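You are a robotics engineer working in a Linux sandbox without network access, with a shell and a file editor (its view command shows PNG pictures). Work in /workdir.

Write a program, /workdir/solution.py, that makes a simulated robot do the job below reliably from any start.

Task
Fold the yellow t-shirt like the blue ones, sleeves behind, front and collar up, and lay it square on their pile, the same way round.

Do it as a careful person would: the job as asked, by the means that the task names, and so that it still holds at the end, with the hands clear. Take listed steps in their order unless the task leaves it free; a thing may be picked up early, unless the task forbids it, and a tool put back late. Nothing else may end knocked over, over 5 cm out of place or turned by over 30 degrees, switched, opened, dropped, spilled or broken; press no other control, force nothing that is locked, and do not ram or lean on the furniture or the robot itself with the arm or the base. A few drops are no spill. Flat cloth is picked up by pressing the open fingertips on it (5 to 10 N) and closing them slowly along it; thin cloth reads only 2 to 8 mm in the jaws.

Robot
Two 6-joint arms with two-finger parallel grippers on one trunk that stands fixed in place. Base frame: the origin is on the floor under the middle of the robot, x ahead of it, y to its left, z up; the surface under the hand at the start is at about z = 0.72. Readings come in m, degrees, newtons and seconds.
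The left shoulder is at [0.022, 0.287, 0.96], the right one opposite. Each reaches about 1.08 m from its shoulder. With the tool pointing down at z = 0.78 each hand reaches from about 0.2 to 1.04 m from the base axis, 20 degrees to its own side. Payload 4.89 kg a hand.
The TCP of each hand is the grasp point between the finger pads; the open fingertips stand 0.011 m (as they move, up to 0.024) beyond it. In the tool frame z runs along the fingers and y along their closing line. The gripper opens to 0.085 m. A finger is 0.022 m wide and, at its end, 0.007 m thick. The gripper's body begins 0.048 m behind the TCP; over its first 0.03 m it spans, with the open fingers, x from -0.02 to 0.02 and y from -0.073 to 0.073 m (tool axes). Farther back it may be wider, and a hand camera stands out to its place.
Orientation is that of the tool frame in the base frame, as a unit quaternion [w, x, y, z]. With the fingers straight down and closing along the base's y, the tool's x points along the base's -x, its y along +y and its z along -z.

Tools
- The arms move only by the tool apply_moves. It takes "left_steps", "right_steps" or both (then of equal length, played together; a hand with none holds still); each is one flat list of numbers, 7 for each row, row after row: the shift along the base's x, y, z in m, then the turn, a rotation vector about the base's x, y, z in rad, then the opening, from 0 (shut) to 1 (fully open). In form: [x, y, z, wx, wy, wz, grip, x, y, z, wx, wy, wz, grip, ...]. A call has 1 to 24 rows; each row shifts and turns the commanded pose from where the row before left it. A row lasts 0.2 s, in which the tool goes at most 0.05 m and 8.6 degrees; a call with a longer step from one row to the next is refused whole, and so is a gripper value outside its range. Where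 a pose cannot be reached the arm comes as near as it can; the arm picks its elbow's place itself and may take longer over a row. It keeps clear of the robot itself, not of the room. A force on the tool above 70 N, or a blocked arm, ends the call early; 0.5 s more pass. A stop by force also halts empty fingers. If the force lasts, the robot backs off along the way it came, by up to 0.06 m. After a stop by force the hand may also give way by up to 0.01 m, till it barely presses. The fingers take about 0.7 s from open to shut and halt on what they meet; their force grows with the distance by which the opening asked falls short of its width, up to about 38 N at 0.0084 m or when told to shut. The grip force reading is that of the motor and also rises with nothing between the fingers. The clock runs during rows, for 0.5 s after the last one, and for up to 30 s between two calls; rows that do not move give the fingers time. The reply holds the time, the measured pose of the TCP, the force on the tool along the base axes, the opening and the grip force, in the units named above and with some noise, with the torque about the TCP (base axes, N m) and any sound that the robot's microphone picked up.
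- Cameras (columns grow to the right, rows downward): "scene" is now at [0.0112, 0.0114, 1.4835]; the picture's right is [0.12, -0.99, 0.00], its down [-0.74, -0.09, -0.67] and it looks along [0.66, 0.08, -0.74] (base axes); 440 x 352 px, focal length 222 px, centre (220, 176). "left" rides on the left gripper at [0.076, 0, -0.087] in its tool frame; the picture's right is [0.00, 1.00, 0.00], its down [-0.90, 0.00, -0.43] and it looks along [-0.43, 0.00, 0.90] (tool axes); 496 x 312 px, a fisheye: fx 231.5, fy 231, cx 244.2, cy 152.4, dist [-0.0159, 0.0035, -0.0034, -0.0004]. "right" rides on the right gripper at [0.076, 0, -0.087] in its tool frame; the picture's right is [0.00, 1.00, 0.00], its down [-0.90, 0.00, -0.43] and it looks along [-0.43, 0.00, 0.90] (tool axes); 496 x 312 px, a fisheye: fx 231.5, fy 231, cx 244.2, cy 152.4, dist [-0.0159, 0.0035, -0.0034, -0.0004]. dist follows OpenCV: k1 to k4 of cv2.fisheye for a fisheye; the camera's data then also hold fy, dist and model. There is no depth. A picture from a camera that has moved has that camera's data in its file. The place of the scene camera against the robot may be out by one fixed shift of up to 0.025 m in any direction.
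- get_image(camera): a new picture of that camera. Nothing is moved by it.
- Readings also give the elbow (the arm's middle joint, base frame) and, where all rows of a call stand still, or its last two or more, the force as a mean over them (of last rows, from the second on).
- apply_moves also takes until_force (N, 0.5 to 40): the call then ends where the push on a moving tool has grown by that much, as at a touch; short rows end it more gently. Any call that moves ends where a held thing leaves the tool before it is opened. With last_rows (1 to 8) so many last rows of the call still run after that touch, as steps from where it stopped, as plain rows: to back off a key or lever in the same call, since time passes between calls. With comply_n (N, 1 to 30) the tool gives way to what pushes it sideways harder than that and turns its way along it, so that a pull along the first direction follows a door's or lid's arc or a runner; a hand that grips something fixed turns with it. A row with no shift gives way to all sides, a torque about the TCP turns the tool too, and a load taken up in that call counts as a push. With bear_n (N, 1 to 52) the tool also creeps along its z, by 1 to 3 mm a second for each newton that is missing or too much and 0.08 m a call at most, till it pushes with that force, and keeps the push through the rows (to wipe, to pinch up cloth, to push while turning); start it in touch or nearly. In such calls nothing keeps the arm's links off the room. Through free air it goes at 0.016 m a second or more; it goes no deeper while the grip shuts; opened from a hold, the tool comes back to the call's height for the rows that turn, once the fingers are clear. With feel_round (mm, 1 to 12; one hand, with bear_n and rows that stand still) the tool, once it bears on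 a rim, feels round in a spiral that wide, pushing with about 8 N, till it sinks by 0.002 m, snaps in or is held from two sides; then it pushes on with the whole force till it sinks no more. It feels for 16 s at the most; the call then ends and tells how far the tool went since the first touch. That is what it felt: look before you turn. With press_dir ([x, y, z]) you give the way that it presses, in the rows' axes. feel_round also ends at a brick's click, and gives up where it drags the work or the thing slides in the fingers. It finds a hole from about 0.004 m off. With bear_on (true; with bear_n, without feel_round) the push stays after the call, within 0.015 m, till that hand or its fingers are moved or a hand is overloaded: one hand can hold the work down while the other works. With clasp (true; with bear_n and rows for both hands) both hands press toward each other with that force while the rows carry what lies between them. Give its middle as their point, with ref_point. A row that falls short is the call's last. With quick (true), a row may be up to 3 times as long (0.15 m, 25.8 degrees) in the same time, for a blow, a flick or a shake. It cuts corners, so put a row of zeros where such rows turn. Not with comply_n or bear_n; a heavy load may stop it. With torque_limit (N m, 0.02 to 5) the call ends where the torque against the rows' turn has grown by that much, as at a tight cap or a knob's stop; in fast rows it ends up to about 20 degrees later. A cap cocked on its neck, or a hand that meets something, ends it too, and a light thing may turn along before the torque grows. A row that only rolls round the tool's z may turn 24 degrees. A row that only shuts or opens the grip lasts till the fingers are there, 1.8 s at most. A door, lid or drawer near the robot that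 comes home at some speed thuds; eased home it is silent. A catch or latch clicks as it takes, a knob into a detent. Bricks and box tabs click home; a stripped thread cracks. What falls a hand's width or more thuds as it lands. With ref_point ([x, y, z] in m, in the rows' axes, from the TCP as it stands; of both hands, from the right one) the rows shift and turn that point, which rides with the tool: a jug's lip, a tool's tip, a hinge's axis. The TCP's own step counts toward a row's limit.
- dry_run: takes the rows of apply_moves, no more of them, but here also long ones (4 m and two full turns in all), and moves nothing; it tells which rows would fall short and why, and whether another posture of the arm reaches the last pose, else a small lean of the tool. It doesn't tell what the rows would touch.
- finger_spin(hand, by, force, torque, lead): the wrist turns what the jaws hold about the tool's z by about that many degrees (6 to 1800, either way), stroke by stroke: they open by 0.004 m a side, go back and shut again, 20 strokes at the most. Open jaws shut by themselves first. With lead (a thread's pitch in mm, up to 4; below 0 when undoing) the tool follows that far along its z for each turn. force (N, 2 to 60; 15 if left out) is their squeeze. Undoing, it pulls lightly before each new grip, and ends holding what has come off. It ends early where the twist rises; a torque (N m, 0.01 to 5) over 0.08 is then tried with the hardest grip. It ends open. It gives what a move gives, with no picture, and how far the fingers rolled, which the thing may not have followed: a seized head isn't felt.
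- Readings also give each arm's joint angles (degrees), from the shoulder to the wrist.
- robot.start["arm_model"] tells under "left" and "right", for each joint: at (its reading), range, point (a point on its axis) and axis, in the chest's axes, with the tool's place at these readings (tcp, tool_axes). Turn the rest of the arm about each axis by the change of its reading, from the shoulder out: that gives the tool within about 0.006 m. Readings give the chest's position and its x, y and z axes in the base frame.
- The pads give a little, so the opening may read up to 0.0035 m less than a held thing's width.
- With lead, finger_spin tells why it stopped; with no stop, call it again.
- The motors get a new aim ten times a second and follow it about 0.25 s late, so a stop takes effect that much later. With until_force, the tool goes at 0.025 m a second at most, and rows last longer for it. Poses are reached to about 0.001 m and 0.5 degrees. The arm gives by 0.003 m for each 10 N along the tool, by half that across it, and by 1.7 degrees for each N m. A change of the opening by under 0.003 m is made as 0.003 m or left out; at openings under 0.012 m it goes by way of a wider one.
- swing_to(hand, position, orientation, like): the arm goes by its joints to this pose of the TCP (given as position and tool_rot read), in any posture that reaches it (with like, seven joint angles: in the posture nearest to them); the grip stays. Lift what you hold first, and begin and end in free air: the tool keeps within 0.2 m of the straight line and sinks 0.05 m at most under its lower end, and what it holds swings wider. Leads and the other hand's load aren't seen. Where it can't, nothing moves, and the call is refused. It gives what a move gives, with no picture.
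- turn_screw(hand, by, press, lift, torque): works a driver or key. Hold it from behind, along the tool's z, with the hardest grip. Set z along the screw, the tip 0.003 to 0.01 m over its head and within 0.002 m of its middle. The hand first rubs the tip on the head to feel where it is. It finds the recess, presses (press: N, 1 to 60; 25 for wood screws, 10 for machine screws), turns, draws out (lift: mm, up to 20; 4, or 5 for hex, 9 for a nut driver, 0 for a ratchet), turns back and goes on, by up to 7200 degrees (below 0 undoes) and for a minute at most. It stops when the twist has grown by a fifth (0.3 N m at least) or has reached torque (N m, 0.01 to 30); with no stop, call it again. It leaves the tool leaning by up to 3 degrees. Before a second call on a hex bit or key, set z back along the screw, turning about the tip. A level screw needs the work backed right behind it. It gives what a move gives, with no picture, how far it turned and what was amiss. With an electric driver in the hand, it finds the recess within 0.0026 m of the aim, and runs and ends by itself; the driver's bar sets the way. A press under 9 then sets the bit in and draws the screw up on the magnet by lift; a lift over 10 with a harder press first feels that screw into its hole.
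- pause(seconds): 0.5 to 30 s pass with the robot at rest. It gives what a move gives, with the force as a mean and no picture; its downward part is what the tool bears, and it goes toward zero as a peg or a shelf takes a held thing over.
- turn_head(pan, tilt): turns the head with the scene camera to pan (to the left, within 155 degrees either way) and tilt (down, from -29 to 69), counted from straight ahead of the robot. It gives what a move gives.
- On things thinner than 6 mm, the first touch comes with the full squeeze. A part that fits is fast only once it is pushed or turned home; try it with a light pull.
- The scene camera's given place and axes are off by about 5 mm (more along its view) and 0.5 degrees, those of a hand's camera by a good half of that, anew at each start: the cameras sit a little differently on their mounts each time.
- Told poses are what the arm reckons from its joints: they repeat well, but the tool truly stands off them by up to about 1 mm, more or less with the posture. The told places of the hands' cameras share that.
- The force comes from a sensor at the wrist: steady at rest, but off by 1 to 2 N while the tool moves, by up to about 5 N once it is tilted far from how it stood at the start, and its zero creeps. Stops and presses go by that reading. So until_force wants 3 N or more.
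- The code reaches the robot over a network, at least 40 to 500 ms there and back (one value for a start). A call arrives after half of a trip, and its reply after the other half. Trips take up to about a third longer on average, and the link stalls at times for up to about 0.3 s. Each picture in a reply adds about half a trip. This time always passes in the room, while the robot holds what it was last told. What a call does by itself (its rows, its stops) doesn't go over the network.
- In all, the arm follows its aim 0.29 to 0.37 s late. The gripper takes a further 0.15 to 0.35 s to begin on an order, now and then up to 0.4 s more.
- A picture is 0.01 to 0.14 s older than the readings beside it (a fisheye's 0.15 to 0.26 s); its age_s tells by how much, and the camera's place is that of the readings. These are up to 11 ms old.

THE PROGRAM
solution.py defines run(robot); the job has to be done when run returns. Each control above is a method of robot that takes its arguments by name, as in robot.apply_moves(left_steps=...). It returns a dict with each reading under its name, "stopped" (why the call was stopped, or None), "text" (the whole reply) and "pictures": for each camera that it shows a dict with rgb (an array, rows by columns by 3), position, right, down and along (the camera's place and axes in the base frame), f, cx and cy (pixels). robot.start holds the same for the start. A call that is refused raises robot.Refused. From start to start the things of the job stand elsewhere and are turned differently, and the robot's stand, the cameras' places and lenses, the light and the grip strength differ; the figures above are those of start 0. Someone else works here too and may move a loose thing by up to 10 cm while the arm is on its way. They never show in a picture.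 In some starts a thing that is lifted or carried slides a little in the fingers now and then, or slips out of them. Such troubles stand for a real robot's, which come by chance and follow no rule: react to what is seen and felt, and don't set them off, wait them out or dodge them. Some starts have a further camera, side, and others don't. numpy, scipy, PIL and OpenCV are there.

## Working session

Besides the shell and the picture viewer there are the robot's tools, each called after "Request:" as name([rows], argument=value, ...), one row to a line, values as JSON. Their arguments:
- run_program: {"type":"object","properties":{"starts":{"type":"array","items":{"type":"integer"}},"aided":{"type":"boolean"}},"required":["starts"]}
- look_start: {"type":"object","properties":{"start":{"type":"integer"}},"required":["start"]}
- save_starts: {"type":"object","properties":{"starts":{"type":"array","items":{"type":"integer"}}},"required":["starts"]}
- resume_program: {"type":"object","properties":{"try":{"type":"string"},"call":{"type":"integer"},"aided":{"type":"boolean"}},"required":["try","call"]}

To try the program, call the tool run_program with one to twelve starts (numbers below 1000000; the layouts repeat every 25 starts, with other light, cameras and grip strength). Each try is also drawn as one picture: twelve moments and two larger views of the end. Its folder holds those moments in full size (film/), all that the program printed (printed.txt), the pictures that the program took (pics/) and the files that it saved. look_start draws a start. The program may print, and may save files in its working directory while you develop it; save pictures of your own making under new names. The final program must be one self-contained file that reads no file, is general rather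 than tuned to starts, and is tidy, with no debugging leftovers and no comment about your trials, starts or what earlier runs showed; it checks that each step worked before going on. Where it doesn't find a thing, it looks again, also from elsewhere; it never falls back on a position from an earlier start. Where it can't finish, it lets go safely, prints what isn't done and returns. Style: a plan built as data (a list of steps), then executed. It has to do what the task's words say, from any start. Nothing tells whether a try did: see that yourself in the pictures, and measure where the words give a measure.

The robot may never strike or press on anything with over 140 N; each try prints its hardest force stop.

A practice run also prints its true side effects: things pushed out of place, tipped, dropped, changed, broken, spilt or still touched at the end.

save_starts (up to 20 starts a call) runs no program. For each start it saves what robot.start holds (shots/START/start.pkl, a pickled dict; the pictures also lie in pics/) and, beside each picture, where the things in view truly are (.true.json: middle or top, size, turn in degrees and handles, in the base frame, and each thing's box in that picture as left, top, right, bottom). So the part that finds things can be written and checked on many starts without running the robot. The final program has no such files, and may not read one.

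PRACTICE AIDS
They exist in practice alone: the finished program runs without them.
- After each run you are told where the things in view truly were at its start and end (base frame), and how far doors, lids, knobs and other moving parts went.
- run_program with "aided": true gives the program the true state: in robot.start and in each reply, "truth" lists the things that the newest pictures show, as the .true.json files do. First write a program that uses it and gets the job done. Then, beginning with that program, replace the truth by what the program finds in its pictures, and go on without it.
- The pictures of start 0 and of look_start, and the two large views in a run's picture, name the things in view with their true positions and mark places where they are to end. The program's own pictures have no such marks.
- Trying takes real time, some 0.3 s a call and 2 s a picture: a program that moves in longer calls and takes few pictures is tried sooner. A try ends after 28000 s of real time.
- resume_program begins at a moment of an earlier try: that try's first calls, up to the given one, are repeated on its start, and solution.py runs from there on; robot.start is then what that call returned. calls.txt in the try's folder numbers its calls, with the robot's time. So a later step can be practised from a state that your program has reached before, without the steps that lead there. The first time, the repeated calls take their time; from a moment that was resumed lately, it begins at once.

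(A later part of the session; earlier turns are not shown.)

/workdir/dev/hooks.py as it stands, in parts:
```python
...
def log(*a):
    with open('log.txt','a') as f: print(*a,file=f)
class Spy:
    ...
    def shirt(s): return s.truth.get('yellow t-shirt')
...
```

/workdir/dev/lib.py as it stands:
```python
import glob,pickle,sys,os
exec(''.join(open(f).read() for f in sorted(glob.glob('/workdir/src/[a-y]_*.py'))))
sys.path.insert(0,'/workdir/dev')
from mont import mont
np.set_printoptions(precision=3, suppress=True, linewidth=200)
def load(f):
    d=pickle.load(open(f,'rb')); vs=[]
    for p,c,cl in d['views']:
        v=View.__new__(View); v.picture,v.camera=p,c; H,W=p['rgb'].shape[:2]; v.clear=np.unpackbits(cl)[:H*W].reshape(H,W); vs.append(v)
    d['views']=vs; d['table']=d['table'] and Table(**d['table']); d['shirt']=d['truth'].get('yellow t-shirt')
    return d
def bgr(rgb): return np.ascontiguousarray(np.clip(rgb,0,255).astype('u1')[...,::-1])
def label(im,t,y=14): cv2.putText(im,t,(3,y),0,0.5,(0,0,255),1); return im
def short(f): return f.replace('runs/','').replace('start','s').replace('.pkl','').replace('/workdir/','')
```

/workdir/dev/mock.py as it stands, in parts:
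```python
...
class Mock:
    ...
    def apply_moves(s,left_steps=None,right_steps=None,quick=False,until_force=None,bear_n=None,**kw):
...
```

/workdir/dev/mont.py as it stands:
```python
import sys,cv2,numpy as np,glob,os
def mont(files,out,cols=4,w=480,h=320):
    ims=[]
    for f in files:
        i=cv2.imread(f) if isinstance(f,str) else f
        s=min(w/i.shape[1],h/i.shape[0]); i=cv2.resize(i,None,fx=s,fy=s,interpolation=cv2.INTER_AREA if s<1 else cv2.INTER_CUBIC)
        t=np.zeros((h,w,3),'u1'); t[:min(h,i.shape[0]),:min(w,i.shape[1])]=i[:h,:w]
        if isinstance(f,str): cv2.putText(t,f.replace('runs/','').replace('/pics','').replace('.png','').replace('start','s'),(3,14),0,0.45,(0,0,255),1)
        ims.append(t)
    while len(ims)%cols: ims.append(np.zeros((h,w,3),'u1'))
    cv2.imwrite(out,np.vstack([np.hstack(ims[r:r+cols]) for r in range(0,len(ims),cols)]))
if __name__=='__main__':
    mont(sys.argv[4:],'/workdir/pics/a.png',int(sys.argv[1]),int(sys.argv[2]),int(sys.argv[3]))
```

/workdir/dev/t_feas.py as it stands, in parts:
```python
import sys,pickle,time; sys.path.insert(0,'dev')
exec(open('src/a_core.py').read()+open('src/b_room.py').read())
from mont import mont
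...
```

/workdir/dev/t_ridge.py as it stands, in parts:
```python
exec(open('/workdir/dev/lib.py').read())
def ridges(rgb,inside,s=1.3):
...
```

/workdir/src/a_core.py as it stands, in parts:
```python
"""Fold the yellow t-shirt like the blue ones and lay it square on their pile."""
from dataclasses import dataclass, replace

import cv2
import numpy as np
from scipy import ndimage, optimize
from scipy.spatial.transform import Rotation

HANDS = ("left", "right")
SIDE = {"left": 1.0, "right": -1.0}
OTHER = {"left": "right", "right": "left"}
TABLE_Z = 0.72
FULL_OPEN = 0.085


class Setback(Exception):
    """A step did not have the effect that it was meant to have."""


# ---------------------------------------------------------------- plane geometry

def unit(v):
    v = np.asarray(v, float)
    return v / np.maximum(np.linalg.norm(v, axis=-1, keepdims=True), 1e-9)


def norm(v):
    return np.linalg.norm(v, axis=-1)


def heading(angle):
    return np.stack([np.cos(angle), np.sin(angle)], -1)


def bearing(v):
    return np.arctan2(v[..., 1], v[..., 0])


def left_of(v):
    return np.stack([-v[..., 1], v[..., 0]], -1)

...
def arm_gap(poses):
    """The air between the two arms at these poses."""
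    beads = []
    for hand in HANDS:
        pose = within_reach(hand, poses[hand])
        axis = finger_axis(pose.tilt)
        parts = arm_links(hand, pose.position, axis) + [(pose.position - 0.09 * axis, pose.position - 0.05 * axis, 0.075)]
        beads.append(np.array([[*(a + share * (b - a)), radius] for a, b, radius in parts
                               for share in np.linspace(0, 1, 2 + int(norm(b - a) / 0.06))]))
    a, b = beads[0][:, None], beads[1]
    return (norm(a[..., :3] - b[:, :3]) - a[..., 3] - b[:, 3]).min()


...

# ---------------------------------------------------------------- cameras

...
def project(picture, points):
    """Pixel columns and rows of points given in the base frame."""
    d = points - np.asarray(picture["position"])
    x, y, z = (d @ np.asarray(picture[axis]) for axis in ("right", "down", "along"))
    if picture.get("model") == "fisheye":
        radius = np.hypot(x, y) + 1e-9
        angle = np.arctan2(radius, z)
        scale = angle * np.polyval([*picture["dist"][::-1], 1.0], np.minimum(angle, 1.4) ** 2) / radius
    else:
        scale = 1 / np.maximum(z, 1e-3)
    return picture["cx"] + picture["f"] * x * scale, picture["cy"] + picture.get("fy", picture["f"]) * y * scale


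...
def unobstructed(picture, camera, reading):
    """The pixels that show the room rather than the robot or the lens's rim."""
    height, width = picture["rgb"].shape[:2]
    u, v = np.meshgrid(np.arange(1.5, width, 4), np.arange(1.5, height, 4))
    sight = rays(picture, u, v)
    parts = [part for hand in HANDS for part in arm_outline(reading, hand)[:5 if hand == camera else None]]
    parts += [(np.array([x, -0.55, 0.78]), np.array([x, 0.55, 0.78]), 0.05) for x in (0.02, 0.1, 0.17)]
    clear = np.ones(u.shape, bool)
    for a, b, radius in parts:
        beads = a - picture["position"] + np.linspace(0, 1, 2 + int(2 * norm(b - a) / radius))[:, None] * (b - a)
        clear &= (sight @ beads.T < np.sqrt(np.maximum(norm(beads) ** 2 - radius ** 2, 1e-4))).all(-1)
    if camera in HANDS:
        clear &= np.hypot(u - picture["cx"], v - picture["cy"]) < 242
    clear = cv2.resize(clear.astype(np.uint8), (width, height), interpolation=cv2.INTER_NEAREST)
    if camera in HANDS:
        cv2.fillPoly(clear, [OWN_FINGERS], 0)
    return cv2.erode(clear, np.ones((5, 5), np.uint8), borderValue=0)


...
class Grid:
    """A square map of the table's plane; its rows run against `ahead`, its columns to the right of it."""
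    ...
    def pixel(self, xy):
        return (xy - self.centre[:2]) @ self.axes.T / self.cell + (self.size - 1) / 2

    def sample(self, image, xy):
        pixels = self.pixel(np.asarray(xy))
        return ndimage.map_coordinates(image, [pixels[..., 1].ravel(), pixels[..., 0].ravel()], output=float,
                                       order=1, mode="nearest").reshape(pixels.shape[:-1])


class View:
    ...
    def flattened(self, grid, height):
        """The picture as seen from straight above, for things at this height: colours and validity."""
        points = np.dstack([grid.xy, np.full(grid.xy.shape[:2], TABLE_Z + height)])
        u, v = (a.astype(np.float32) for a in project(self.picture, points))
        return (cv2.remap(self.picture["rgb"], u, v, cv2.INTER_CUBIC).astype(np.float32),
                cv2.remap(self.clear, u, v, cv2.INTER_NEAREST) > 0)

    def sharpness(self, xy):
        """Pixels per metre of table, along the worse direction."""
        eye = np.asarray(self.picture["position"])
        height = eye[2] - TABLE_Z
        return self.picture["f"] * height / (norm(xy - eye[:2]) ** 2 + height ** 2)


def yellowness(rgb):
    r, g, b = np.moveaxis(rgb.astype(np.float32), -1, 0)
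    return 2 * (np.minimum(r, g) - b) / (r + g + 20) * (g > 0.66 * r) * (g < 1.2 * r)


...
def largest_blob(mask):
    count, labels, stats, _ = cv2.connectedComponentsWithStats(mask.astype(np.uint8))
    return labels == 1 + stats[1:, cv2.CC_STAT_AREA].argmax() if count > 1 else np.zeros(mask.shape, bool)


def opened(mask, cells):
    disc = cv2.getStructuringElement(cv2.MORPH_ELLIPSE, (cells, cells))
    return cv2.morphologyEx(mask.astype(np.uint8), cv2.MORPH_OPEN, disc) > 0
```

View /workdir/pics/a.png

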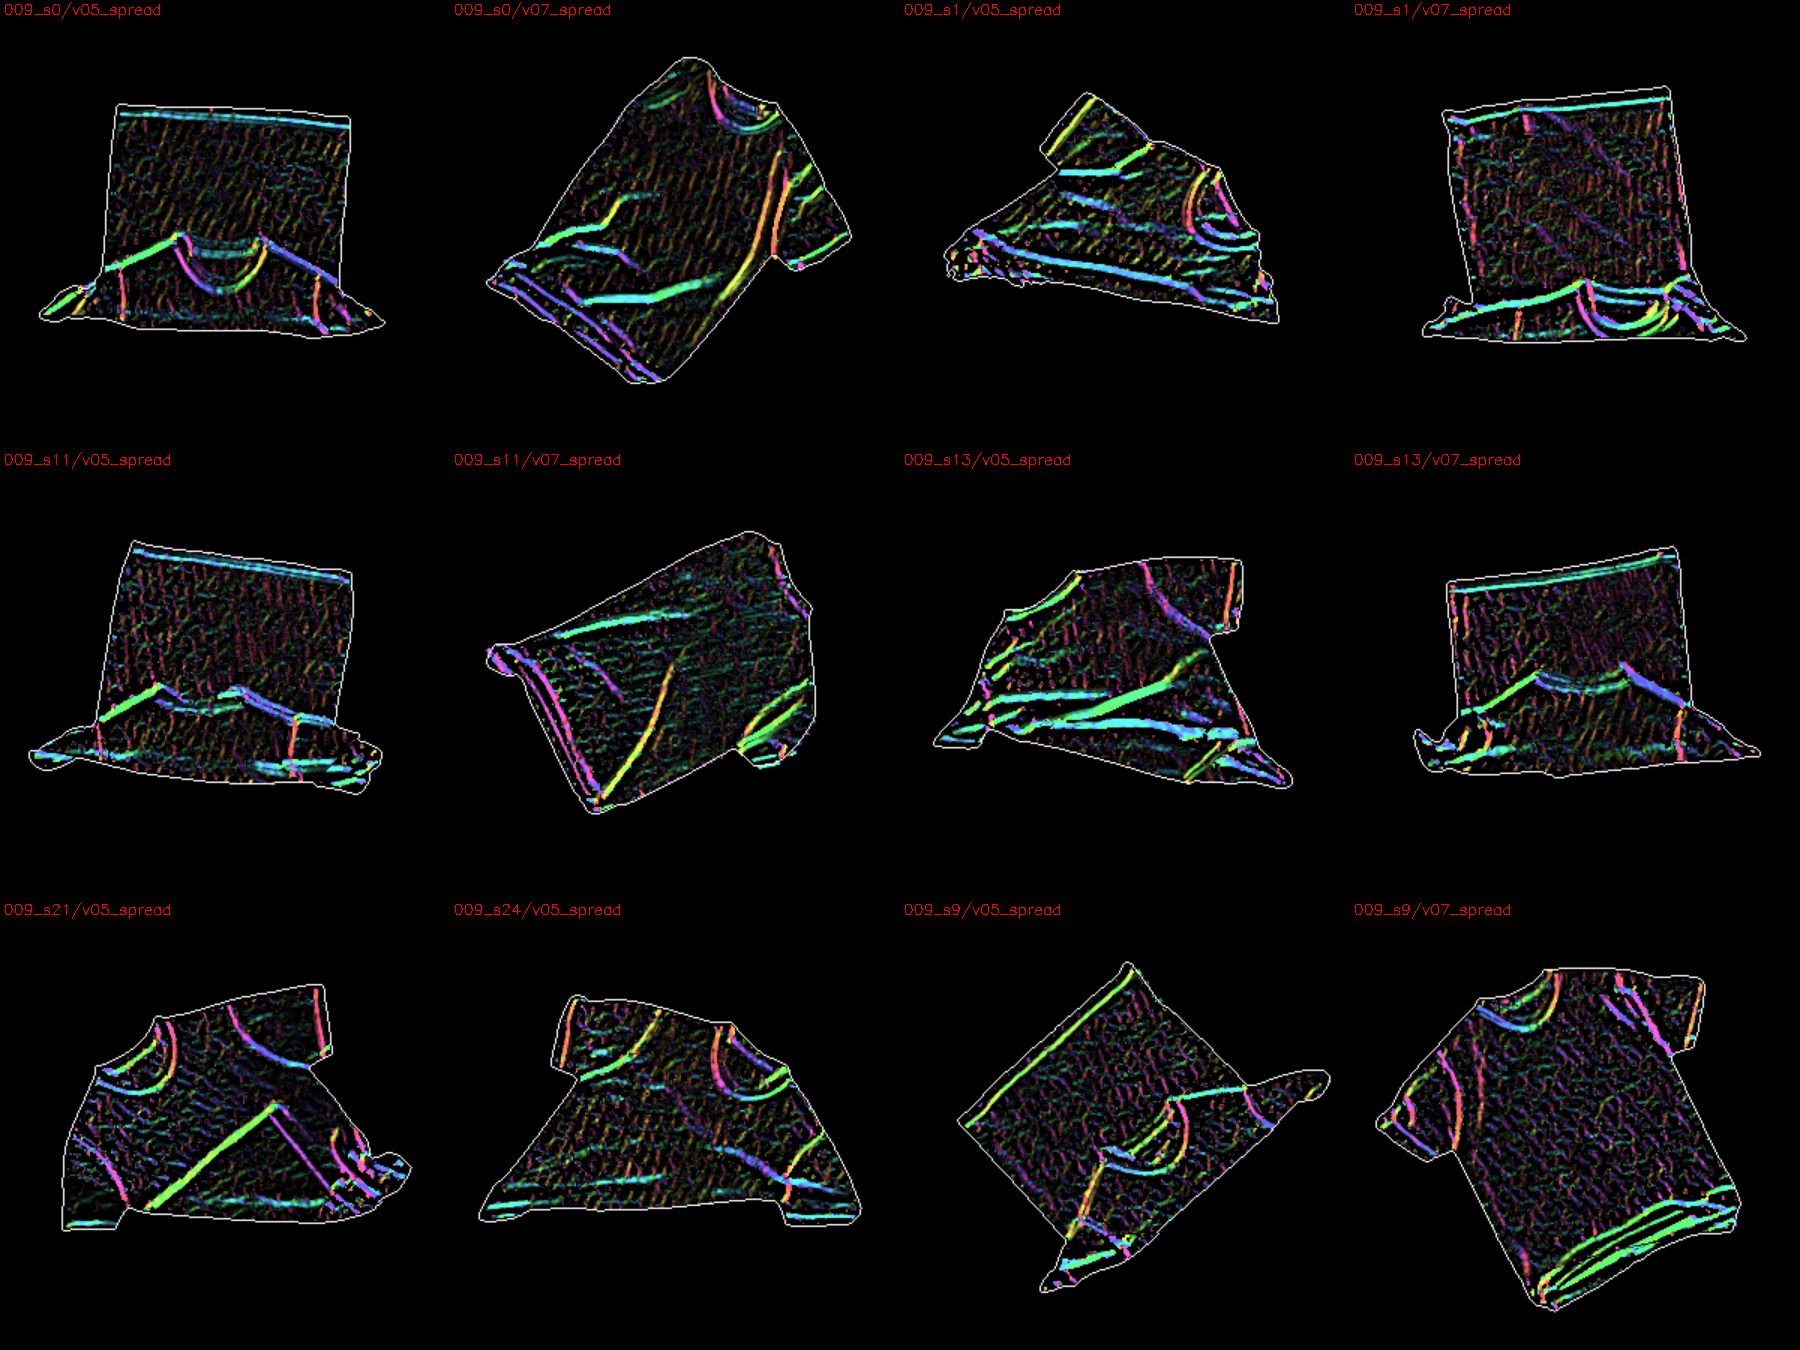

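```bash
cd /workdir && mkdir -p old && cp -r src old/src_v1 && python3 - <<'E'
s=open('src/a_core.py').read()
cam=s[s.index('# ---------------------------------------------------------------- cameras'):]
head='''"""Fold the yellow t-shirt like the blue ones and lay it square on their pile.

The shirt is drawn out of its heap, laid flat face down, folded (sides, then hem), turned over,
lined up beside the pile and drawn onto it by a corner. Lengths are in metres, angles in radians.
"""
from dataclasses import dataclass, replace
from functools import lru_cache
from typing import Callable

import cv2
import numpy as np
from scipy import ndimage
from scipy.spatial.transform import Rotation

HANDS = ("left", "right")
SIDE = {"left": 1.0, "right": -1.0}
OTHER = {"left": "right", "right": "left"}
TABLE_Z = 0.72
FULL_OPEN = 0.085


class Setback(Exception):
    """A step did not have the effect that it was meant to have."""


# ---------------------------------------------------------------- plane geometry

def norm(v):
    return np.sqrt((np.asarray(v) ** 2).sum(-1))


def unit(v):
    return np.asarray(v, float) / np.maximum(norm(v), 1e-9)[..., None]


def dot(a, b):
    return (a * b).sum(-1)


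def heading(angle):
    return np.stack([np.cos(angle), np.sin(angle)], -1)


def bearing(v):
    return np.arctan2(v[..., 1], v[..., 0])


def left_of(v):
    return np.stack([-v[..., 1], v[..., 0]], -1)


def wrap(angle, period=2 * np.pi):
    return (angle + period / 2) % period - period / 2


def over(value, limit):
    return np.maximum(value - limit, 0)


def at(xy, height):
    """Points so high over the table."""
    xy = np.asarray(xy, float)
    return np.concatenate([xy, np.broadcast_to(TABLE_Z + np.asarray(height)[..., None], xy[..., :1].shape)], -1)


@dataclass
class Frame:
    """Places on a shirt: x runs to the left of `ahead`, which points to the collar, and y runs against it."""
    origin: np.ndarray
    ahead: np.ndarray

    def place(self, x, y):
        return self.origin + np.asarray(x)[..., None] * left_of(self.ahead) - np.asarray(y)[..., None] * self.ahead

    def local(self, xy):
        return dot(xy - self.origin, left_of(self.ahead)), dot(self.origin - xy, self.ahead)


@dataclass
class Box(Frame):
    """A folded shirt, with the origin in its middle."""
    width: float
    length: float
    height: float = 0.0

    def distance(self, xy):
        """How far points lie outside the box; negative inside."""
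        x, y = self.local(xy)
        a, b = np.abs(x) - self.width / 2, np.abs(y) - self.length / 2
        return np.hypot(over(a, 0), over(b, 0)) + np.minimum(np.maximum(a, b), 0)

    def fold_corner(self, side):
        return self.place(side * self.width / 2, self.length / 2)


# ---------------------------------------------------------------- kinematics

SHUT_TIPS = 0.0248
UPPER_ARM, FOREARM, WRIST_SIDE, WRIST_OUT, HAND_LENGTH = 0.425, 0.392, 0.134, 0.0997, 0.2422 + SHUT_TIPS
BASE = {hand: np.array([0.06, 0.42 * SIDE[hand], 0.96]) for hand in HANDS}
LONGEST, SHORTEST = UPPER_ARM + FOREARM - 0.022, 0.20
ROLL_RANGE = 2.8
POINTING_DOWN = Rotation.from_quat([0, 1, 0, 0])
UPRIGHT = np.zeros(2)
LEANS = np.radians(np.concatenate([np.arange(0, 60, 0.75), -np.arange(0.75, 30, 0.75)]))


@dataclass
class Pose:
    """`position` is where the fingertips meet when shut. At yaw 0 the hand's camera looks ahead;
    `tilt` is the level vector that the fingers lean towards."""
    position: np.ndarray
    yaw: float
    tilt: np.ndarray
    opening: float

    def rotation(self):
        lean = Rotation.from_rotvec([self.tilt[1], -self.tilt[0], 0])
        return lean * Rotation.from_rotvec([0, 0, self.yaw]) * POINTING_DOWN

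    def towards(self, other, share):
        return Pose(*(a + share * (b - a) for a, b in zip(vars(self).values(), vars(other).values())))


def finger_axis(tilt):
    angle = norm(tilt)[..., None]
    return np.concatenate([np.sin(angle) * unit(tilt), -np.cos(angle)], -1)


def tips_short(opening):
    """How far open fingertips stay behind the place where they meet; the fingers swing on an arc."""
    return 0.057 * (0.997 - np.sqrt(1 - (opening / 0.114 - 0.087) ** 2))


def radius(hand, xy):
    return norm(xy[..., :2] - BASE[hand][:2])


def outward(hand, xy):
    return unit(xy[..., :2] - BASE[hand][:2])


def arm_plane(hand, wrist):
    """The level axes along and across the plane in which the arm bends."""
    swing = SIDE[hand] * np.arcsin(np.minimum(WRIST_SIDE / radius(hand, wrist), 1.0))
    along = heading(bearing(outward(hand, wrist)) + swing)
    return at(along, -TABLE_Z), at(left_of(along), -TABLE_Z)


def strain(hand, position, tilt):
    """By how much the arm is too short or too long for these poses."""
    axis = finger_axis(tilt)
    wrist = position - HAND_LENGTH * axis
    along, across = arm_plane(hand, wrist)
    end = wrist - WRIST_OUT * unit(np.cross(axis, across)) - BASE[hand]
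    length = np.hypot(dot(end, along), end[..., 2])
    return over(length, LONGEST) + over(SHORTEST, length)


@lru_cache(None)
def lean_table(centimetres):
    radii = np.arange(0.16, 1.25, 0.01)
    points = at(BASE["left"][:2] + np.outer(radii, [1, 0]), centimetres / 100)
    fits = strain("left", points[:, None], np.outer(LEANS, [1, 0])) == 0
    return radii, np.where(fits.any(-1), LEANS[fits.argmax(-1)], 2.0)


def lean_needed(hand, xy, height=0.0):
    """The least lean of the fingers, away from the arm's base, that reaches these points; 2 if none does."""
    return np.interp(radius(hand, xy), *lean_table(round(height * 100)))


def effort(hand, xy, height=0.0):
    """How awkward it is for the hand to work at these points."""
    lean = np.abs(lean_needed(hand, xy, height))
    return lean + 20 * over(lean, 0.55 + height) + 20 * over(0.39, radius(hand, xy))


def mid_yaw(hand, xy):
    return bearing(outward(hand, xy)) + SIDE[hand] * 0.2


def easy_yaw(hand, xy, closing, turn=0.0):
    """The yaw that closes the fingers along a direction, with the camera away from the other arm
    and room in the wrist for a coming turn."""
    liked = mid_yaw(hand, xy) + SIDE[hand] * min(0.7, over(ROLL_RANGE - np.pi / 2, abs(turn) / 2)) - turn / 2
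    return liked + wrap(bearing(closing) + np.pi / 2 - liked, np.pi)


def within_reach(hand, pose):
    """The nearest pose that the arm can take: leaning more, or rolled less."""
    tilts = pose.tilt + LEANS[:, None] * outward(hand, pose.position)
    middle = mid_yaw(hand, pose.position)
    return replace(pose, tilt=tilts[strain(hand, pose.position, tilts).argmin()],
                   yaw=np.clip(pose.yaw, middle - ROLL_RANGE, middle + ROLL_RANGE))


def arm_links(hand, position, axis):
    """The arm up to the gripper as (end, end, radius) capsules, with the elbow up."""
    base, up = BASE[hand], np.array([0.0, 0.0, 1.0])
    wrist = position - HAND_LENGTH * axis
    along, across = arm_plane(hand, wrist)
    inward = -SIDE[hand] * across
    corner = wrist - WRIST_OUT * unit(np.cross(axis, across))
    forearm_end = corner - WRIST_SIDE * inward
    x, z = dot(forearm_end - base, along)[..., None], forearm_end[..., 2:] - base[2]
    span = np.hypot(x, z)
    rise = np.arctan2(z, x) + np.arccos(np.minimum(1, (UPPER_ARM ** 2 + span ** 2 - FOREARM ** 2) / (2 * UPPER_ARM * span)))
    elbow = base + UPPER_ARM * (np.cos(rise) * along + np.sin(rise) * up)
    return [(base - 0.17 * up, base, 0.08), (base, base + 0.15 * inward, 0.08),
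            (base + 0.138 * inward, elbow + 0.138 * inward, 0.065), (elbow + 0.14 * inward, elbow, 0.08),
            (elbow, forearm_end, 0.055), (forearm_end, corner, 0.06), (corner, wrist, 0.06),
            (wrist - 0.02 * axis, position - 0.115 * axis, 0.055)]


def arm_outline(reading, hand):
    """The whole arm, with its gripper and camera, as capsules."""
    w, x, y, z = reading[hand + "_tool_rot"]
    ex, ey, ez = Rotation.from_quat([x, y, z, w]).as_matrix().T
    tcp, gap = np.array(reading[hand + "_position"]), reading[hand + "_opening"] / 2 + 0.005
    return arm_links(hand, tcp + SHUT_TIPS * ez, ez) + [
        (tcp - 0.07 * ez - 0.045 * ey, tcp - 0.07 * ez + 0.045 * ey, 0.04),
        (tcp - 0.1 * ez, tcp - 0.095 * ez + 0.076 * ex, 0.03),
        *((tcp - 0.05 * ez + side * ey, tcp + 0.012 * ez + side * ey, 0.018) for side in (-gap, gap))]


def arm_gap(positions, tilts):
    """The air between the two arms; both arguments map the hands to arrays of poses."""
    beads, sizes = [], []
    for hand in HANDS:
        position, axis = positions[hand], finger_axis(tilts[hand])
        parts = arm_links(hand, position, axis)[2:] + [(position - 0.115 * axis, position - 0.075 * axis, 0.075)]
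        counts = (7, 3, 7, 3, 3, 3, 2)
        beads.append(np.stack([a + share * (b - a) for (a, b, _), count in zip(parts, counts)
                               for share in np.linspace(0, 1, count)], -2).astype(np.float32))
        sizes = np.repeat([part[2] for part in parts], counts)
    return (norm(beads[0][..., None, :] - beads[1][..., None, :, :]) - sizes[:, None] - sizes).min((-1, -2))


def gap_along(track):
    """The air between the arms for each pair of poses in these lists."""
    return arm_gap(*({hand: np.array([getattr(pose, field) for pose in track[hand]]) for hand in HANDS}
                     for field in ("position", "tilt")))


def splay_needed(spots, height):
    """How far the hands must lean away from each other to work at these spots; 1 if they cannot."""
    splay = np.ones(spots["left"].shape[:-1])
    for trial in (0.0, 0.12, 0.24, 0.36):
        undecided = splay == 1
        xy = {hand: spots[hand][undecided] for hand in HANDS}
        tilts = {}
        for hand in HANDS:
            tilt, out = trial * unit(xy[OTHER[hand]] - xy[hand]), outward(hand, xy[hand])
            lean = np.minimum(lean_needed(hand, xy[hand], height), 1.0)
            tilts[hand] = tilt + (over(lean, dot(tilt, out)) * (lean > 0))[..., None] * out
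        splay[undecided] = np.where(arm_gap({hand: at(xy[hand], height) for hand in HANDS}, tilts) > 0.018, trial, 1)
    return splay


# ---------------------------------------------------------------- motion

FREE_STEP = 0.085


class Arms:
    """Moves the two hands through waypoints and keeps the newest readings.

    A waypoint maps hands to the Pose fields that change; "step" in it sets the length of its rows."""

    def __init__(self, robot):
        self.robot, self.reading = robot, robot.start
        self.pose = {}
        for hand in HANDS:
            width = self.reading[hand + "_opening"]
            self.pose[hand] = self.measured(hand, 0.0 if width < 0.015 else min(width, FULL_OPEN))

    def rotation(self, hand):
        w, x, y, z = self.reading[hand + "_tool_rot"]
        return Rotation.from_quat([x, y, z, w])

    def position(self, hand):
        return self.reading[hand + "_position"] + self.rotation(hand).apply([0, 0, SHUT_TIPS])

    def measured(self, hand, opening):
        axis = self.rotation(hand).apply([0, 0, 1])
        pose = Pose(self.position(hand), 0.0, unit(axis[:2]) * np.arccos(np.clip(-axis[2], -1, 1)), opening)
        yaw, middle = -(pose.rotation().inv() * self.rotation(hand)).as_rotvec()[2], mid_yaw(hand, pose.position)
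        return replace(pose, yaw=middle + wrap(yaw - middle))

    def holds(self, hand):
        return self.pose[hand].opening == 0 and self.reading[hand + "_opening"] > 0.0008

    def track(self, waypoints, step):
        """The poses of both hands, row by row, and the last ones as they were asked for."""
        track, now = {hand: [] for hand in HANDS}, self.pose
        for point in waypoints:
            goal = {hand: replace(now[hand], **point.get(hand, {})) for hand in HANDS}
            count = 1
            for hand in HANDS:
                a, b = within_reach(hand, now[hand]), within_reach(hand, goal[hand])
                turn = np.hypot(b.yaw - a.yaw, norm(b.tilt - a.tilt)) / (0.28 if step > 0.05 else 0.13)
                count = max(count, int(np.ceil(max(norm(b.position - a.position) / point.get("step", step), turn))))
            for hand in HANDS:
                track[hand] += [within_reach(hand, now[hand].towards(goal[hand], (i + 1) / count)) for i in range(count)]
            now = goal
        return track, now

    def move(self, *waypoints, step=0.045, **options):
        track, goal = self.track(waypoints, step)
        hands = [hand for hand in HANDS if any(hand in point for point in waypoints)]
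        try:
            stopped = self.play({hand: track[hand] for hand in hands}, step > 0.05, options)
        except self.robot.Refused as refusal:
            stopped, options = str(refusal), {}
        lost = []
        for hand in hands:
            if norm(self.position(hand) - goal[hand].position) < 0.012:
                self.pose[hand] = replace(goal[hand], position=self.position(hand)) if stopped else goal[hand]
            else:
                self.pose[hand] = self.measured(hand, goal[hand].opening if "until_force" in options else
                                                min(self.reading[hand + "_opening"], FULL_OPEN))
                lost.append(hand)
        if lost and not (stopped and "until_force" in options):
            raise Setback(f"the {lost[0]} hand did not get where it was sent")
        return stopped

    def play(self, track, quick, options):
        longest, widest = (0.14, 0.42) if quick else (0.049, 0.147)
        last = {hand: (np.array(self.reading[hand + "_position"]), self.rotation(hand)) for hand in track}
        rows = {hand: [] for hand in track}
        for poses in zip(*track.values()):
            steps = {}
            for hand, pose in zip(track, poses):
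                tcp, rotation = pose.position - SHUT_TIPS * finger_axis(pose.tilt), pose.rotation()
                steps[hand] = (tcp - last[hand][0], (rotation * last[hand][1].inv()).as_rotvec(), pose.opening)
                last[hand] = (tcp, rotation)
            parts = max(int(max(norm(s) / longest, norm(t) / widest)) + 1 for s, t, _ in steps.values())
            for hand, (shift, turn, opening) in steps.items():
                rows[hand] += [[*shift / parts, *turn / parts, np.clip(opening / FULL_OPEN, 0, 1)]] * parts
        if quick:
            options = dict(options, quick=True)
        for first in range(0, len(next(iter(rows.values()))), 24):
            steps = {hand + "_steps": [float(v) for row in rows[hand][first:first + 24] for v in row] for hand in rows}
            self.reading = self.robot.apply_moves(**steps, **options)
            if self.reading["stopped"]:
                break
        return self.reading["stopped"]

    def swing(self, now, goals):
        """Waypoints to these poses on arcs round the arms' bases."""
        def between(hand, share):
            a, b = now[hand].position, goals[hand].position
            angle = (1 - share) * bearing(outward(hand, a)) + share * bearing(outward(hand, b))
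            pose = now[hand].towards(goals[hand], share)
            pose.position[:2] = BASE[hand][:2] + ((1 - share) * radius(hand, a) + share * radius(hand, b)) * heading(angle)
            return vars(pose)
        count = 1 + int(max(norm(outward(hand, now[hand].position) - outward(hand, pose.position))
                            for hand, pose in goals.items()) / 0.6)
        return [{hand: between(hand, (i + 1) / count) for hand in goals} for i in range(count)]

    def travel(self, goals, before=(), after=()):
        """Take the hands through the air to these poses, by a route on which the arms do not meet."""
        now = self.track(before, FREE_STEP)[1]
        aside = {hand: resting_pose(hand, goals.get(hand, now[hand]).position) for hand in HANDS}
        routes = [[goals], *([{hand: goals[hand]} for hand in order if hand in goals] for order in (HANDS, HANDS[::-1])),
                  *([{hand: aside[hand]}, {**now, **goals}] for hand in goals), [aside, {**now, **goals}]]
        tried = []
        for route in routes:
            waypoints, poses = list(before), now
            for stage in route:
                waypoints += self.swing(poses, stage)
                poses = {**poses, **stage}
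            gaps = gap_along(self.track(waypoints, FREE_STEP)[0])
            tried.append((gaps.min(), waypoints))
            if gaps.min() >= min(0.015, gaps[0], gaps[-1]) - 0.002:
                break
        self.move(*max(tried, key=lambda trial: trial[0])[1], *after, step=FREE_STEP)


def resting_pose(hand, work):
    """A pose high up on the hand's own side of the place of work."""
    way = SIDE[hand] * max(SIDE[hand] * bearing(outward(hand, work)) + 0.7, 0.0)
    return Pose(at(BASE[hand][:2] + 0.48 * heading(way), 0.34), way, UPRIGHT, FULL_OPEN)


'''
cam=cam.replace("""        radius = np.hypot(x, y) + 1e-9
        angle = np.arctan2(radius, z)
        scale = angle * np.polyval([*picture["dist"][::-1], 1.0], np.minimum(angle, 1.4) ** 2) / radius""","""        off = np.hypot(x, y) + 1e-9
        angle = np.arctan2(off, z)
        scale = angle * np.polyval([*picture["dist"][::-1], 1.0], np.minimum(angle, 1.4) ** 2) / off""")
cam=cam.replace("""        radius = np.hypot(x, y) + 1e-9
        z = radius / np.tan(radius / np.polyval([*picture["dist"][::-1], 1.0], radius ** 2))""","""        off = np.hypot(x, y) + 1e-9
        z = off / np.tan(off / np.polyval([*picture["dist"][::-1], 1.0], off ** 2))""")
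cam=cam.replace("for a, b, radius in parts","for a, b, size in parts").replace("norm(b - a) / radius","norm(b - a) / size").replace("norm(beads) ** 2 - radius ** 2","norm(beads) ** 2 - size ** 2")
cam=cam.replace("""        points = np.dstack([grid.xy, np.full(grid.xy.shape[:2], TABLE_Z + height)])
        u, v = (a.astype(np.float32) for a in project(self.picture, points))""","""        u, v = (a.astype(np.float32) for a in project(self.picture, at(grid.xy, height)))""")
cam=cam.rstrip()+'''


def blurred(image, cells):
    return cv2.GaussianBlur(image.astype(np.float32), (0, 0), cells)


def dark_lines(rgb, inside):
    """Seams and creases on a map, as complex numbers: their strength, and twice the bearing of their normal."""
    shade = np.log(over(rgb[..., :2].sum(-1), 0) + 10)
    shade = blurred(shade * inside, 1.3) / (blurred(inside, 1.3) + 1e-4)
    uu, vv, uv = (cv2.Sobel(shade, cv2.CV_32F, du, dv) / 4 for du, dv in ((2, 0), (0, 2), (1, 1)))
    return (vv - uu + 2j * uv) * (uu + vv > 0) * ndimage.binary_erosion(inside)


'''
open('src/a_core.py','w').write(head+cam)
E
cat > src/c_sheet.py <<'E'
# ---------------------------------------------------------------- the shirt as seen from above

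class Sheet:
    """A map of the yellow shirt, put together from several views."""

    def __init__(self, views, centre, table, height=0.004):
        self.grid = grid = Grid(np.asarray(centre, float), 0.44, 0.002)
        margin = table.margin(grid.xy)
        self.rgb, self.lines, total = 0, 0, np.zeros(margin.shape)
        for view in views:
            rgb, valid = view.flattened(grid, height)
            yellow = yellowness(rgb)
            bare = valid & (margin > 0.02) & (yellow < 0.3)
            if bare.sum() > 500:
                fade = np.minimum(cv2.distanceTransform(valid.astype(np.uint8), cv2.DIST_L2, 3) / 8, 1)
                weight = fade ** 4 * (view.sharpness(grid.xy) / 400) ** 10
                rgb *= 150 / np.median(rgb[bare][::7], 0)
                self.rgb += weight[..., None] * rgb
                self.lines += weight * dark_lines(rgb, ndimage.binary_erosion(valid & (yellowness(rgb) > 0.4)))
                total += weight
        if not total.any():
            raise Setback("the table is not in sight")
        self.rgb, self.lines = self.rgb / (total[..., None] + 1e-30), self.lines / (total + 1e-30)
        yellow = (blurred(yellowness(self.rgb), 0.8) > 0.42) & (margin > -0.04)
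        self.mask = ndimage.binary_fill_holes(largest_blob(opened(yellow, 3)))
        self.points = grid.xy[self.mask]
        self.area = len(self.points) * grid.cell ** 2
        if self.area < 0.004:
            raise Setback("the yellow shirt is not in sight")
        self.centre = self.points.mean(0)
        contour = max(cv2.findContours(self.mask.astype(np.uint8), cv2.RETR_EXTERNAL, cv2.CHAIN_APPROX_NONE)[0], key=len)
        self.outline = grid.place(contour[:, 0].astype(float))
        unknown = ndimage.binary_dilation(total == 0, iterations=3, border_value=1)
        self.hidden = self.outline[grid.sample(unknown, self.outline) > 0]

    def inward(self, tip):
        """The direction from a point of the outline into the cloth."""
        return unit(self.points[norm(self.points - tip) < 0.04].mean(0) - tip)

    def cover(self, xy):
        """The share of these points that lie on the shirt."""
        return self.grid.sample(self.mask, xy).mean()

    def extent(self, start, way, breadth=0.006):
        """How far the shirt reaches from a point along a direction."""
        offsets = self.points - start
        return np.max((offsets @ way)[np.abs(offsets @ left_of(way)) < breadth], initial=0.0)

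    def creases(self, xy):
        """The share of these points that lie on a crease."""
        return (self.grid.sample(np.abs(self.lines), xy) > 0.014).mean()


# ---------------------------------------------------------------- recognising parts of the shirt

LENGTH, HALF_WIDTH, SHOULDER = 0.43, 0.159, (0.125, 0.041)
SLEEVE = np.array([(0.137, 0.045), (0.248, 0.108), (0.203, 0.188), (0.162, 0.176)])
NECK, HEM = np.array([0.0, 0.03]), np.array([0.0, LENGTH])


class Stroke:
    """A line of the shirt's pattern: a "seam", an "edge" with the cloth on its right, or a "rim", which is either."""

    def __init__(self, kind, weight, corners, side=1):
        corners = (np.array(corners) * [side, 1])[::side]
        run = np.concatenate([[0], np.cumsum(norm(np.diff(corners, axis=0)))])
        stations = np.linspace(0, run[-1], min(int(run[-1] / 0.009), 16) + 2)
        points = np.stack([np.interp(stations, run, values) for values in corners.T], -1)
        self.kind, self.weight = kind, weight
        self.points, self.normals = (points[1:] + points[:-1]) / 2, unit(np.diff(points, axis=0)) @ [[0, -1], [1, 0]]


def both_sides(name, kind, weight, corners):
    return {(name, side): Stroke(kind, weight, corners, side) for side in (1, -1)}


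def across(kind, weight, corners):
    return Stroke(kind, weight, [(-x, y) for x, y in corners[:0:-1]] + corners)


COLLAR = {"collar": across("rim", 0.15, [(0, 0.012), (0.025, 0.009), (0.046, 0.001)]),
          "back neck": across("seam", 0.2, [(0, 0.025), (0.025, 0.021), (0.042, 0.013)]),
          "front neck": across("seam", 0.2, [(0, 0.074), (0.02, 0.07), (0.037, 0.058), (0.05, 0.038), (0.057, 0.016)])}
YOKE = {**COLLAR,
        **both_sides("shoulder", "rim", 0.175, [(0.056, 0.006), (0.137, 0.045)]),
        **both_sides("armhole", "seam", 0.15, [(0.134, 0.052), (0.128, 0.08), (0.130, 0.11), (0.14, 0.145)])}
NECKLINE = {**COLLAR, **both_sides("shoulder", "rim", 0.125, [(0.054, 0.004), (0.08, 0.017)])}
TAIL = {"hem": across("edge", 0.25, [(0, LENGTH), (-0.15, LENGTH)]),
        "stitch": across("seam", 0.3, [(0, LENGTH - 0.015), (0.15, LENGTH - 0.015)]),
        **both_sides("flank", "edge", 0.225, [(HALF_WIDTH, LENGTH - 0.15), (HALF_WIDTH, LENGTH - 0.01)])}


@dataclass
class Match(Frame):
    """Where a pattern fits, how well, and how well each of its strokes does."""
    score: float
    strokes: dict


class Tracer:
    """Finds patterns among the edges and seams of a sheet."""
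    TURNS, PAD = 24, 104

    def __init__(self, sheet):
        rows, columns = np.nonzero(sheet.mask)
        window = np.s_[max(rows.min() - 8, 0):rows.max() + 8, max(columns.min() - 8, 0):columns.max() + 8]
        self.grid, self.corner = sheet.grid, np.array([window[1].start, window[0].start]) - self.PAD
        soft, lines = blurred(sheet.mask[window], 2.0), sheet.lines[window].astype(np.complex64)
        slope = (cv2.Sobel(soft, cv2.CV_32F, 0, 1) + 1j * cv2.Sobel(soft, cv2.CV_32F, 1, 0)) / 1.55
        strength = np.abs(lines) + 1e-9
        edges, seams = [], []
        for turn in np.exp(-2j * np.pi * np.arange(self.TURNS) / self.TURNS).astype(np.complex64):
            edges.append(np.abs(slope) * over((slope * turn).real / (np.abs(slope) + 1e-9), 0) ** 8)
            along = (lines * turn * turn).real / strength
            seams.append(1.6 * blurred(np.minimum(strength / 0.011, 1) * along * along * along, 1.2))
        self.maps = {kind: np.pad(np.minimum(layers, 1), ((0, 0), (self.PAD,) * 2, (self.PAD,) * 2))
                     for kind, layers in (("edge", edges), ("seam", seams), ("rim", np.maximum(edges, seams)))}

    def layout(self, stroke, pivot, angle):
        """The layer of the maps and the offset in cells for each point of a stroke, turned about a pivot."""
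        frame = Frame(np.zeros(2), heading(angle))
        layers = np.round(bearing(frame.place(*stroke.normals.T)) / (2 * np.pi) * self.TURNS).astype(int) % self.TURNS
        return layers, frame.place(*(stroke.points - pivot).T) @ self.grid.axes.T / self.grid.cell

    def find(self, pattern, pivot, ahead=None, slack=0.35):
        """The best fit of a pattern, whose strokes may each give a little; with `ahead`, only of about that bearing."""
        angles = np.radians(np.arange(0, 360, 5)) if ahead is None else bearing(ahead) + np.arange(-slack, slack, 0.06)
        coarse = {kind: np.ascontiguousarray(maps[:, ::2, ::2]) for kind, maps in self.maps.items()}
        pad = self.PAD // 2
        height, width = np.array(coarse["edge"].shape[1:]) - 2 * pad
        fits = []
        for angle in angles:
            scores = {}
            for name, stroke in pattern.items():
                layers, offsets = self.layout(stroke, pivot, angle)
                total = np.zeros((height, width), np.float32)
                for layer, (u, v) in zip(layers, np.round(offsets / 2).astype(int) + pad):
                    total += coarse[stroke.kind][layer, v:v + height, u:u + width]
                scores[name] = total / len(layers)
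            rigid = sum(stroke.weight * scores[name] for name, stroke in pattern.items())
            scores = {name: cv2.dilate(score, None) for name, score in scores.items()}
            supple = sum(stroke.weight * scores[name] for name, stroke in pattern.items())
            v, u = np.unravel_index((supple + 0.5 * rigid).argmax(), rigid.shape)
            fits.append((supple[v, u] + 0.5 * rigid[v, u], supple[v, u], angle, np.array([u, v]),
                         {name: score[v, u] for name, score in scores.items()}))
        _, score, angle, cell, strokes = max(fits, key=lambda fit: fit[0])
        spot = Frame(self.grid.place(2.0 * (cell + pad) + self.corner), heading(angle))
        return Match(spot.place(*-pivot), spot.ahead, score, strokes)


E
cat > dev/t_rec.py <<'E'
exec(open('/workdir/dev/lib.py').read())
import time
ims=[]; cols,w=int(sys.argv[1]),int(sys.argv[2])
def draw(im,g,m,pat,col,z):
    for s in pat.values():
        for p in g.pixel(m.place(*s.points.T)): cv2.circle(im,tuple(((p-z[0]+.5)*z[1]).astype(int)),1,col,-1)
for f in sys.argv[3:]:
    d=load(f); t=time.time(); sh=Sheet(d['views'],d['centre'],d['table']); t1=time.time(); tr=Tracer(sh); t2=time.time()
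    y=tr.find(YOKE,NECK); h=tr.find(TAIL,HEM); t3=time.time()
    err=norm(y.place(0,0.012)-np.array(d['shirt']['neck'][:2])) if d['shirt'] else -1
    print(short(f),'yoke %.2f err %.3f'%(y.score,err),np.array(list(y.strokes.values())).round(1),'tail %.2f'%h.score,np.array(list(h.strokes.values())).round(1),'t %.2f %.2f %.2f'%(t1-t,t2-t1,t3-t2))
    c=sh.grid.pixel(sh.centre).astype(int).clip(150,sh.grid.size-150)-150; im=cv2.resize(bgr(sh.rgb[c[1]:c[1]+300,c[0]:c[0]+300]),(w,w),interpolation=cv2.INTER_CUBIC)
    if y.score>0.4: draw(im,sh.grid,y,YOKE,(255,0,0),(c,w/300))
    if h.score>0.5: draw(im,sh.grid,h,TAIL,(0,0,255),(c,w/300))
    ims.append(label(im,short(f)+' y%.2f h%.2f'%(y.score,h.score)))
mont(ims,'pics/a.png',cols,w,w)
E
mv src/d_skills.py old/; python3 dev/t_rec.py 4 470 runs/009_start*/v*_spread.pkl
```

```text
Traceback (most recent call last):
  File "/workdir/dev/t_rec.py", line 9, in <module>
    y=tr.find(YOKE,NECK); h=tr.find(TAIL,HEM); t3=time.time()
                            ~~~~~~~^^^^^^^^^^
  File "<string>", line 762, in find
ValueError: operands could not be broadcast together with shapes (85,121) (85,0) (85,121) 
```

View /workdir/pics/a.png

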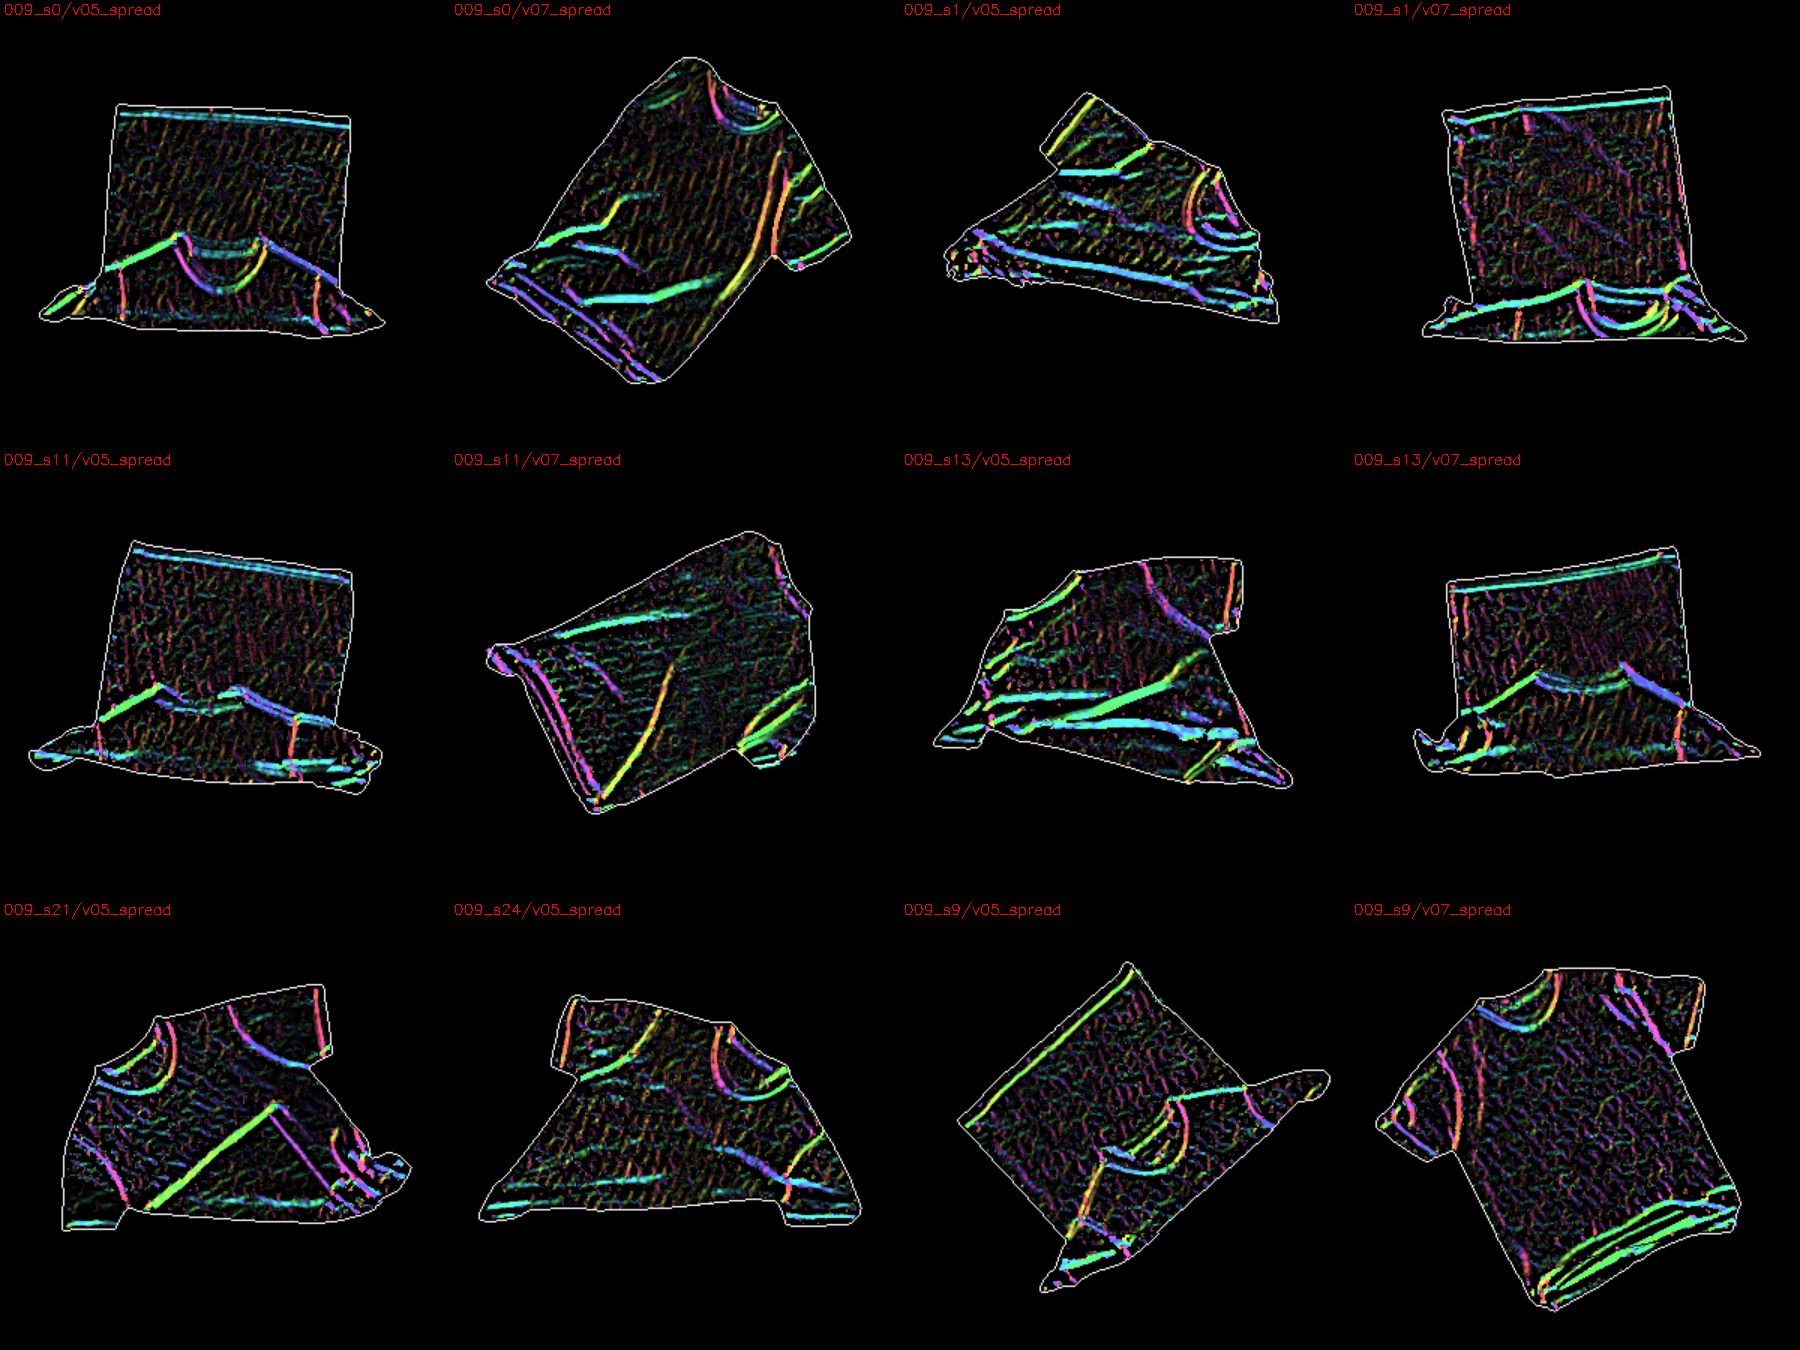

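```bash
cd /workdir && sed -i 's/TURNS, PAD = 24, 104/TURNS, PAD = 24, 112/' src/c_sheet.py && rm pics/a.png && python3 dev/t_rec.py 4 400 runs/009_start*/v*_spread.pkl
```

```text
009_s0/v05_spread yoke 0.83 err 0.004 [0.2 0.6 0.8 1.  0.9 0.6 0.7] tail 0.73 [0.7 0.6 0.9 0.8] t 0.15 0.09 0.17
009_s0/v07_spread yoke 0.59 err 0.001 [0.9 0.3 0.2 0.3 0.9 0.  0.9] tail 0.42 [0.6 0.5 0.6 0. ] t 0.21 0.19 0.31
009_s1/v05_spread yoke 0.77 err 0.006 [0.7 0.7 0.9 0.8 0.5 0.9 0. ] tail 0.42 [0.5 0.9 0.  0.2] t 0.17 0.05 0.18
009_s1/v07_spread yoke 0.59 err 0.005 [0.7 0.5 0.5 0.9 0.5 0.2 0. ] tail 0.69 [0.8 0.7 0.6 0.7] t 0.16 0.05 0.22
009_s11/v05_spread yoke 0.58 err 0.004 [0.4 0.6 0.  0.9 0.8 0.3 0.4] tail 0.66 [0.6 0.5 0.8 0.8] t 0.16 0.05 0.26
009_s11/v07_spread yoke 0.54 err 0.008 [0.8 0.5 0.1 0.3 0.8 0.  0.8] tail 0.45 [0.6 0.4 0.8 0. ] t 0.19 0.06 0.24
009_s13/v05_spread yoke 0.67 err 0.005 [ 0.8  0.7  0.   0.8  0.9 -0.   0.8] tail 0.35 [0.8 0.1 0.6 0. ] t 0.15 0.05 0.23
009_s13/v07_spread yoke 0.60 err 0.007 [0.4 0.6 0.  0.8 0.9 0.2 0.6] tail 0.70 [0.6 0.5 0.9 0.9] t 0.15 0.04 0.22
009_s2/v05_spread yoke 0.70 err 0.011 [0.9 0.6 0.  0.9 0.8 0.1 0.8] tail 0.34 [0.3 0.3 0.  0.9] t 0.15 0.05 0.22
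009_s21/v05_spread yoke 0.98 err 0.004 [0.9 0.7 0.8 0.9 0.9 0.6 0.9] tail 0.47 [0.3 0.3 0.5 0.9] t 0.15 0.05 0.20
009_s21/v07_spread yoke 0.81 err 0.003 [0.4 0.6 0.8 0.9 0.9 0.4 0.6] tail 0.73 [0.7 0.6 0.9 0.8] t 0.12 0.05 0.20
009_s24/v05_spread yoke 0.87 err 0.007 [0.8 0.6 0.8 0.8 0.9 0.7 0.4] tail 0.29 [0.1 0.2 0.  0.9] t 0.15 0.07 0.23
009_s24/v07_spread yoke 0.82 err 0.011 [0.5 0.6 0.9 0.9 1.  0.4 0.4] tail 0.81 [0.8 0.7 0.8 0.9] t 0.19 0.05 0.23
009_s3/v05_spread yoke 0.42 err 0.098 [0.7 0.7 0.  0.1 0.9 0.  0. ] tail 0.34 [0.9 0.  0.5 0. ] t 0.14 0.04 0.19
009_s9/v05_spread yoke 0.71 err 0.008 [0.3 0.7 0.8 0.7 0.7 0.3 0.5] tail 0.69 [0.7 0.6 0.6 0.8] t 0.15 0.08 0.24
009_s9/v07_spread yoke 0.86 err 0.005 [0.9 0.5 0.6 0.9 0.9 0.7 0.5] tail 0.73 [0.4 0.8 0.9 0.9] t 0.16 0.13 0.21
```

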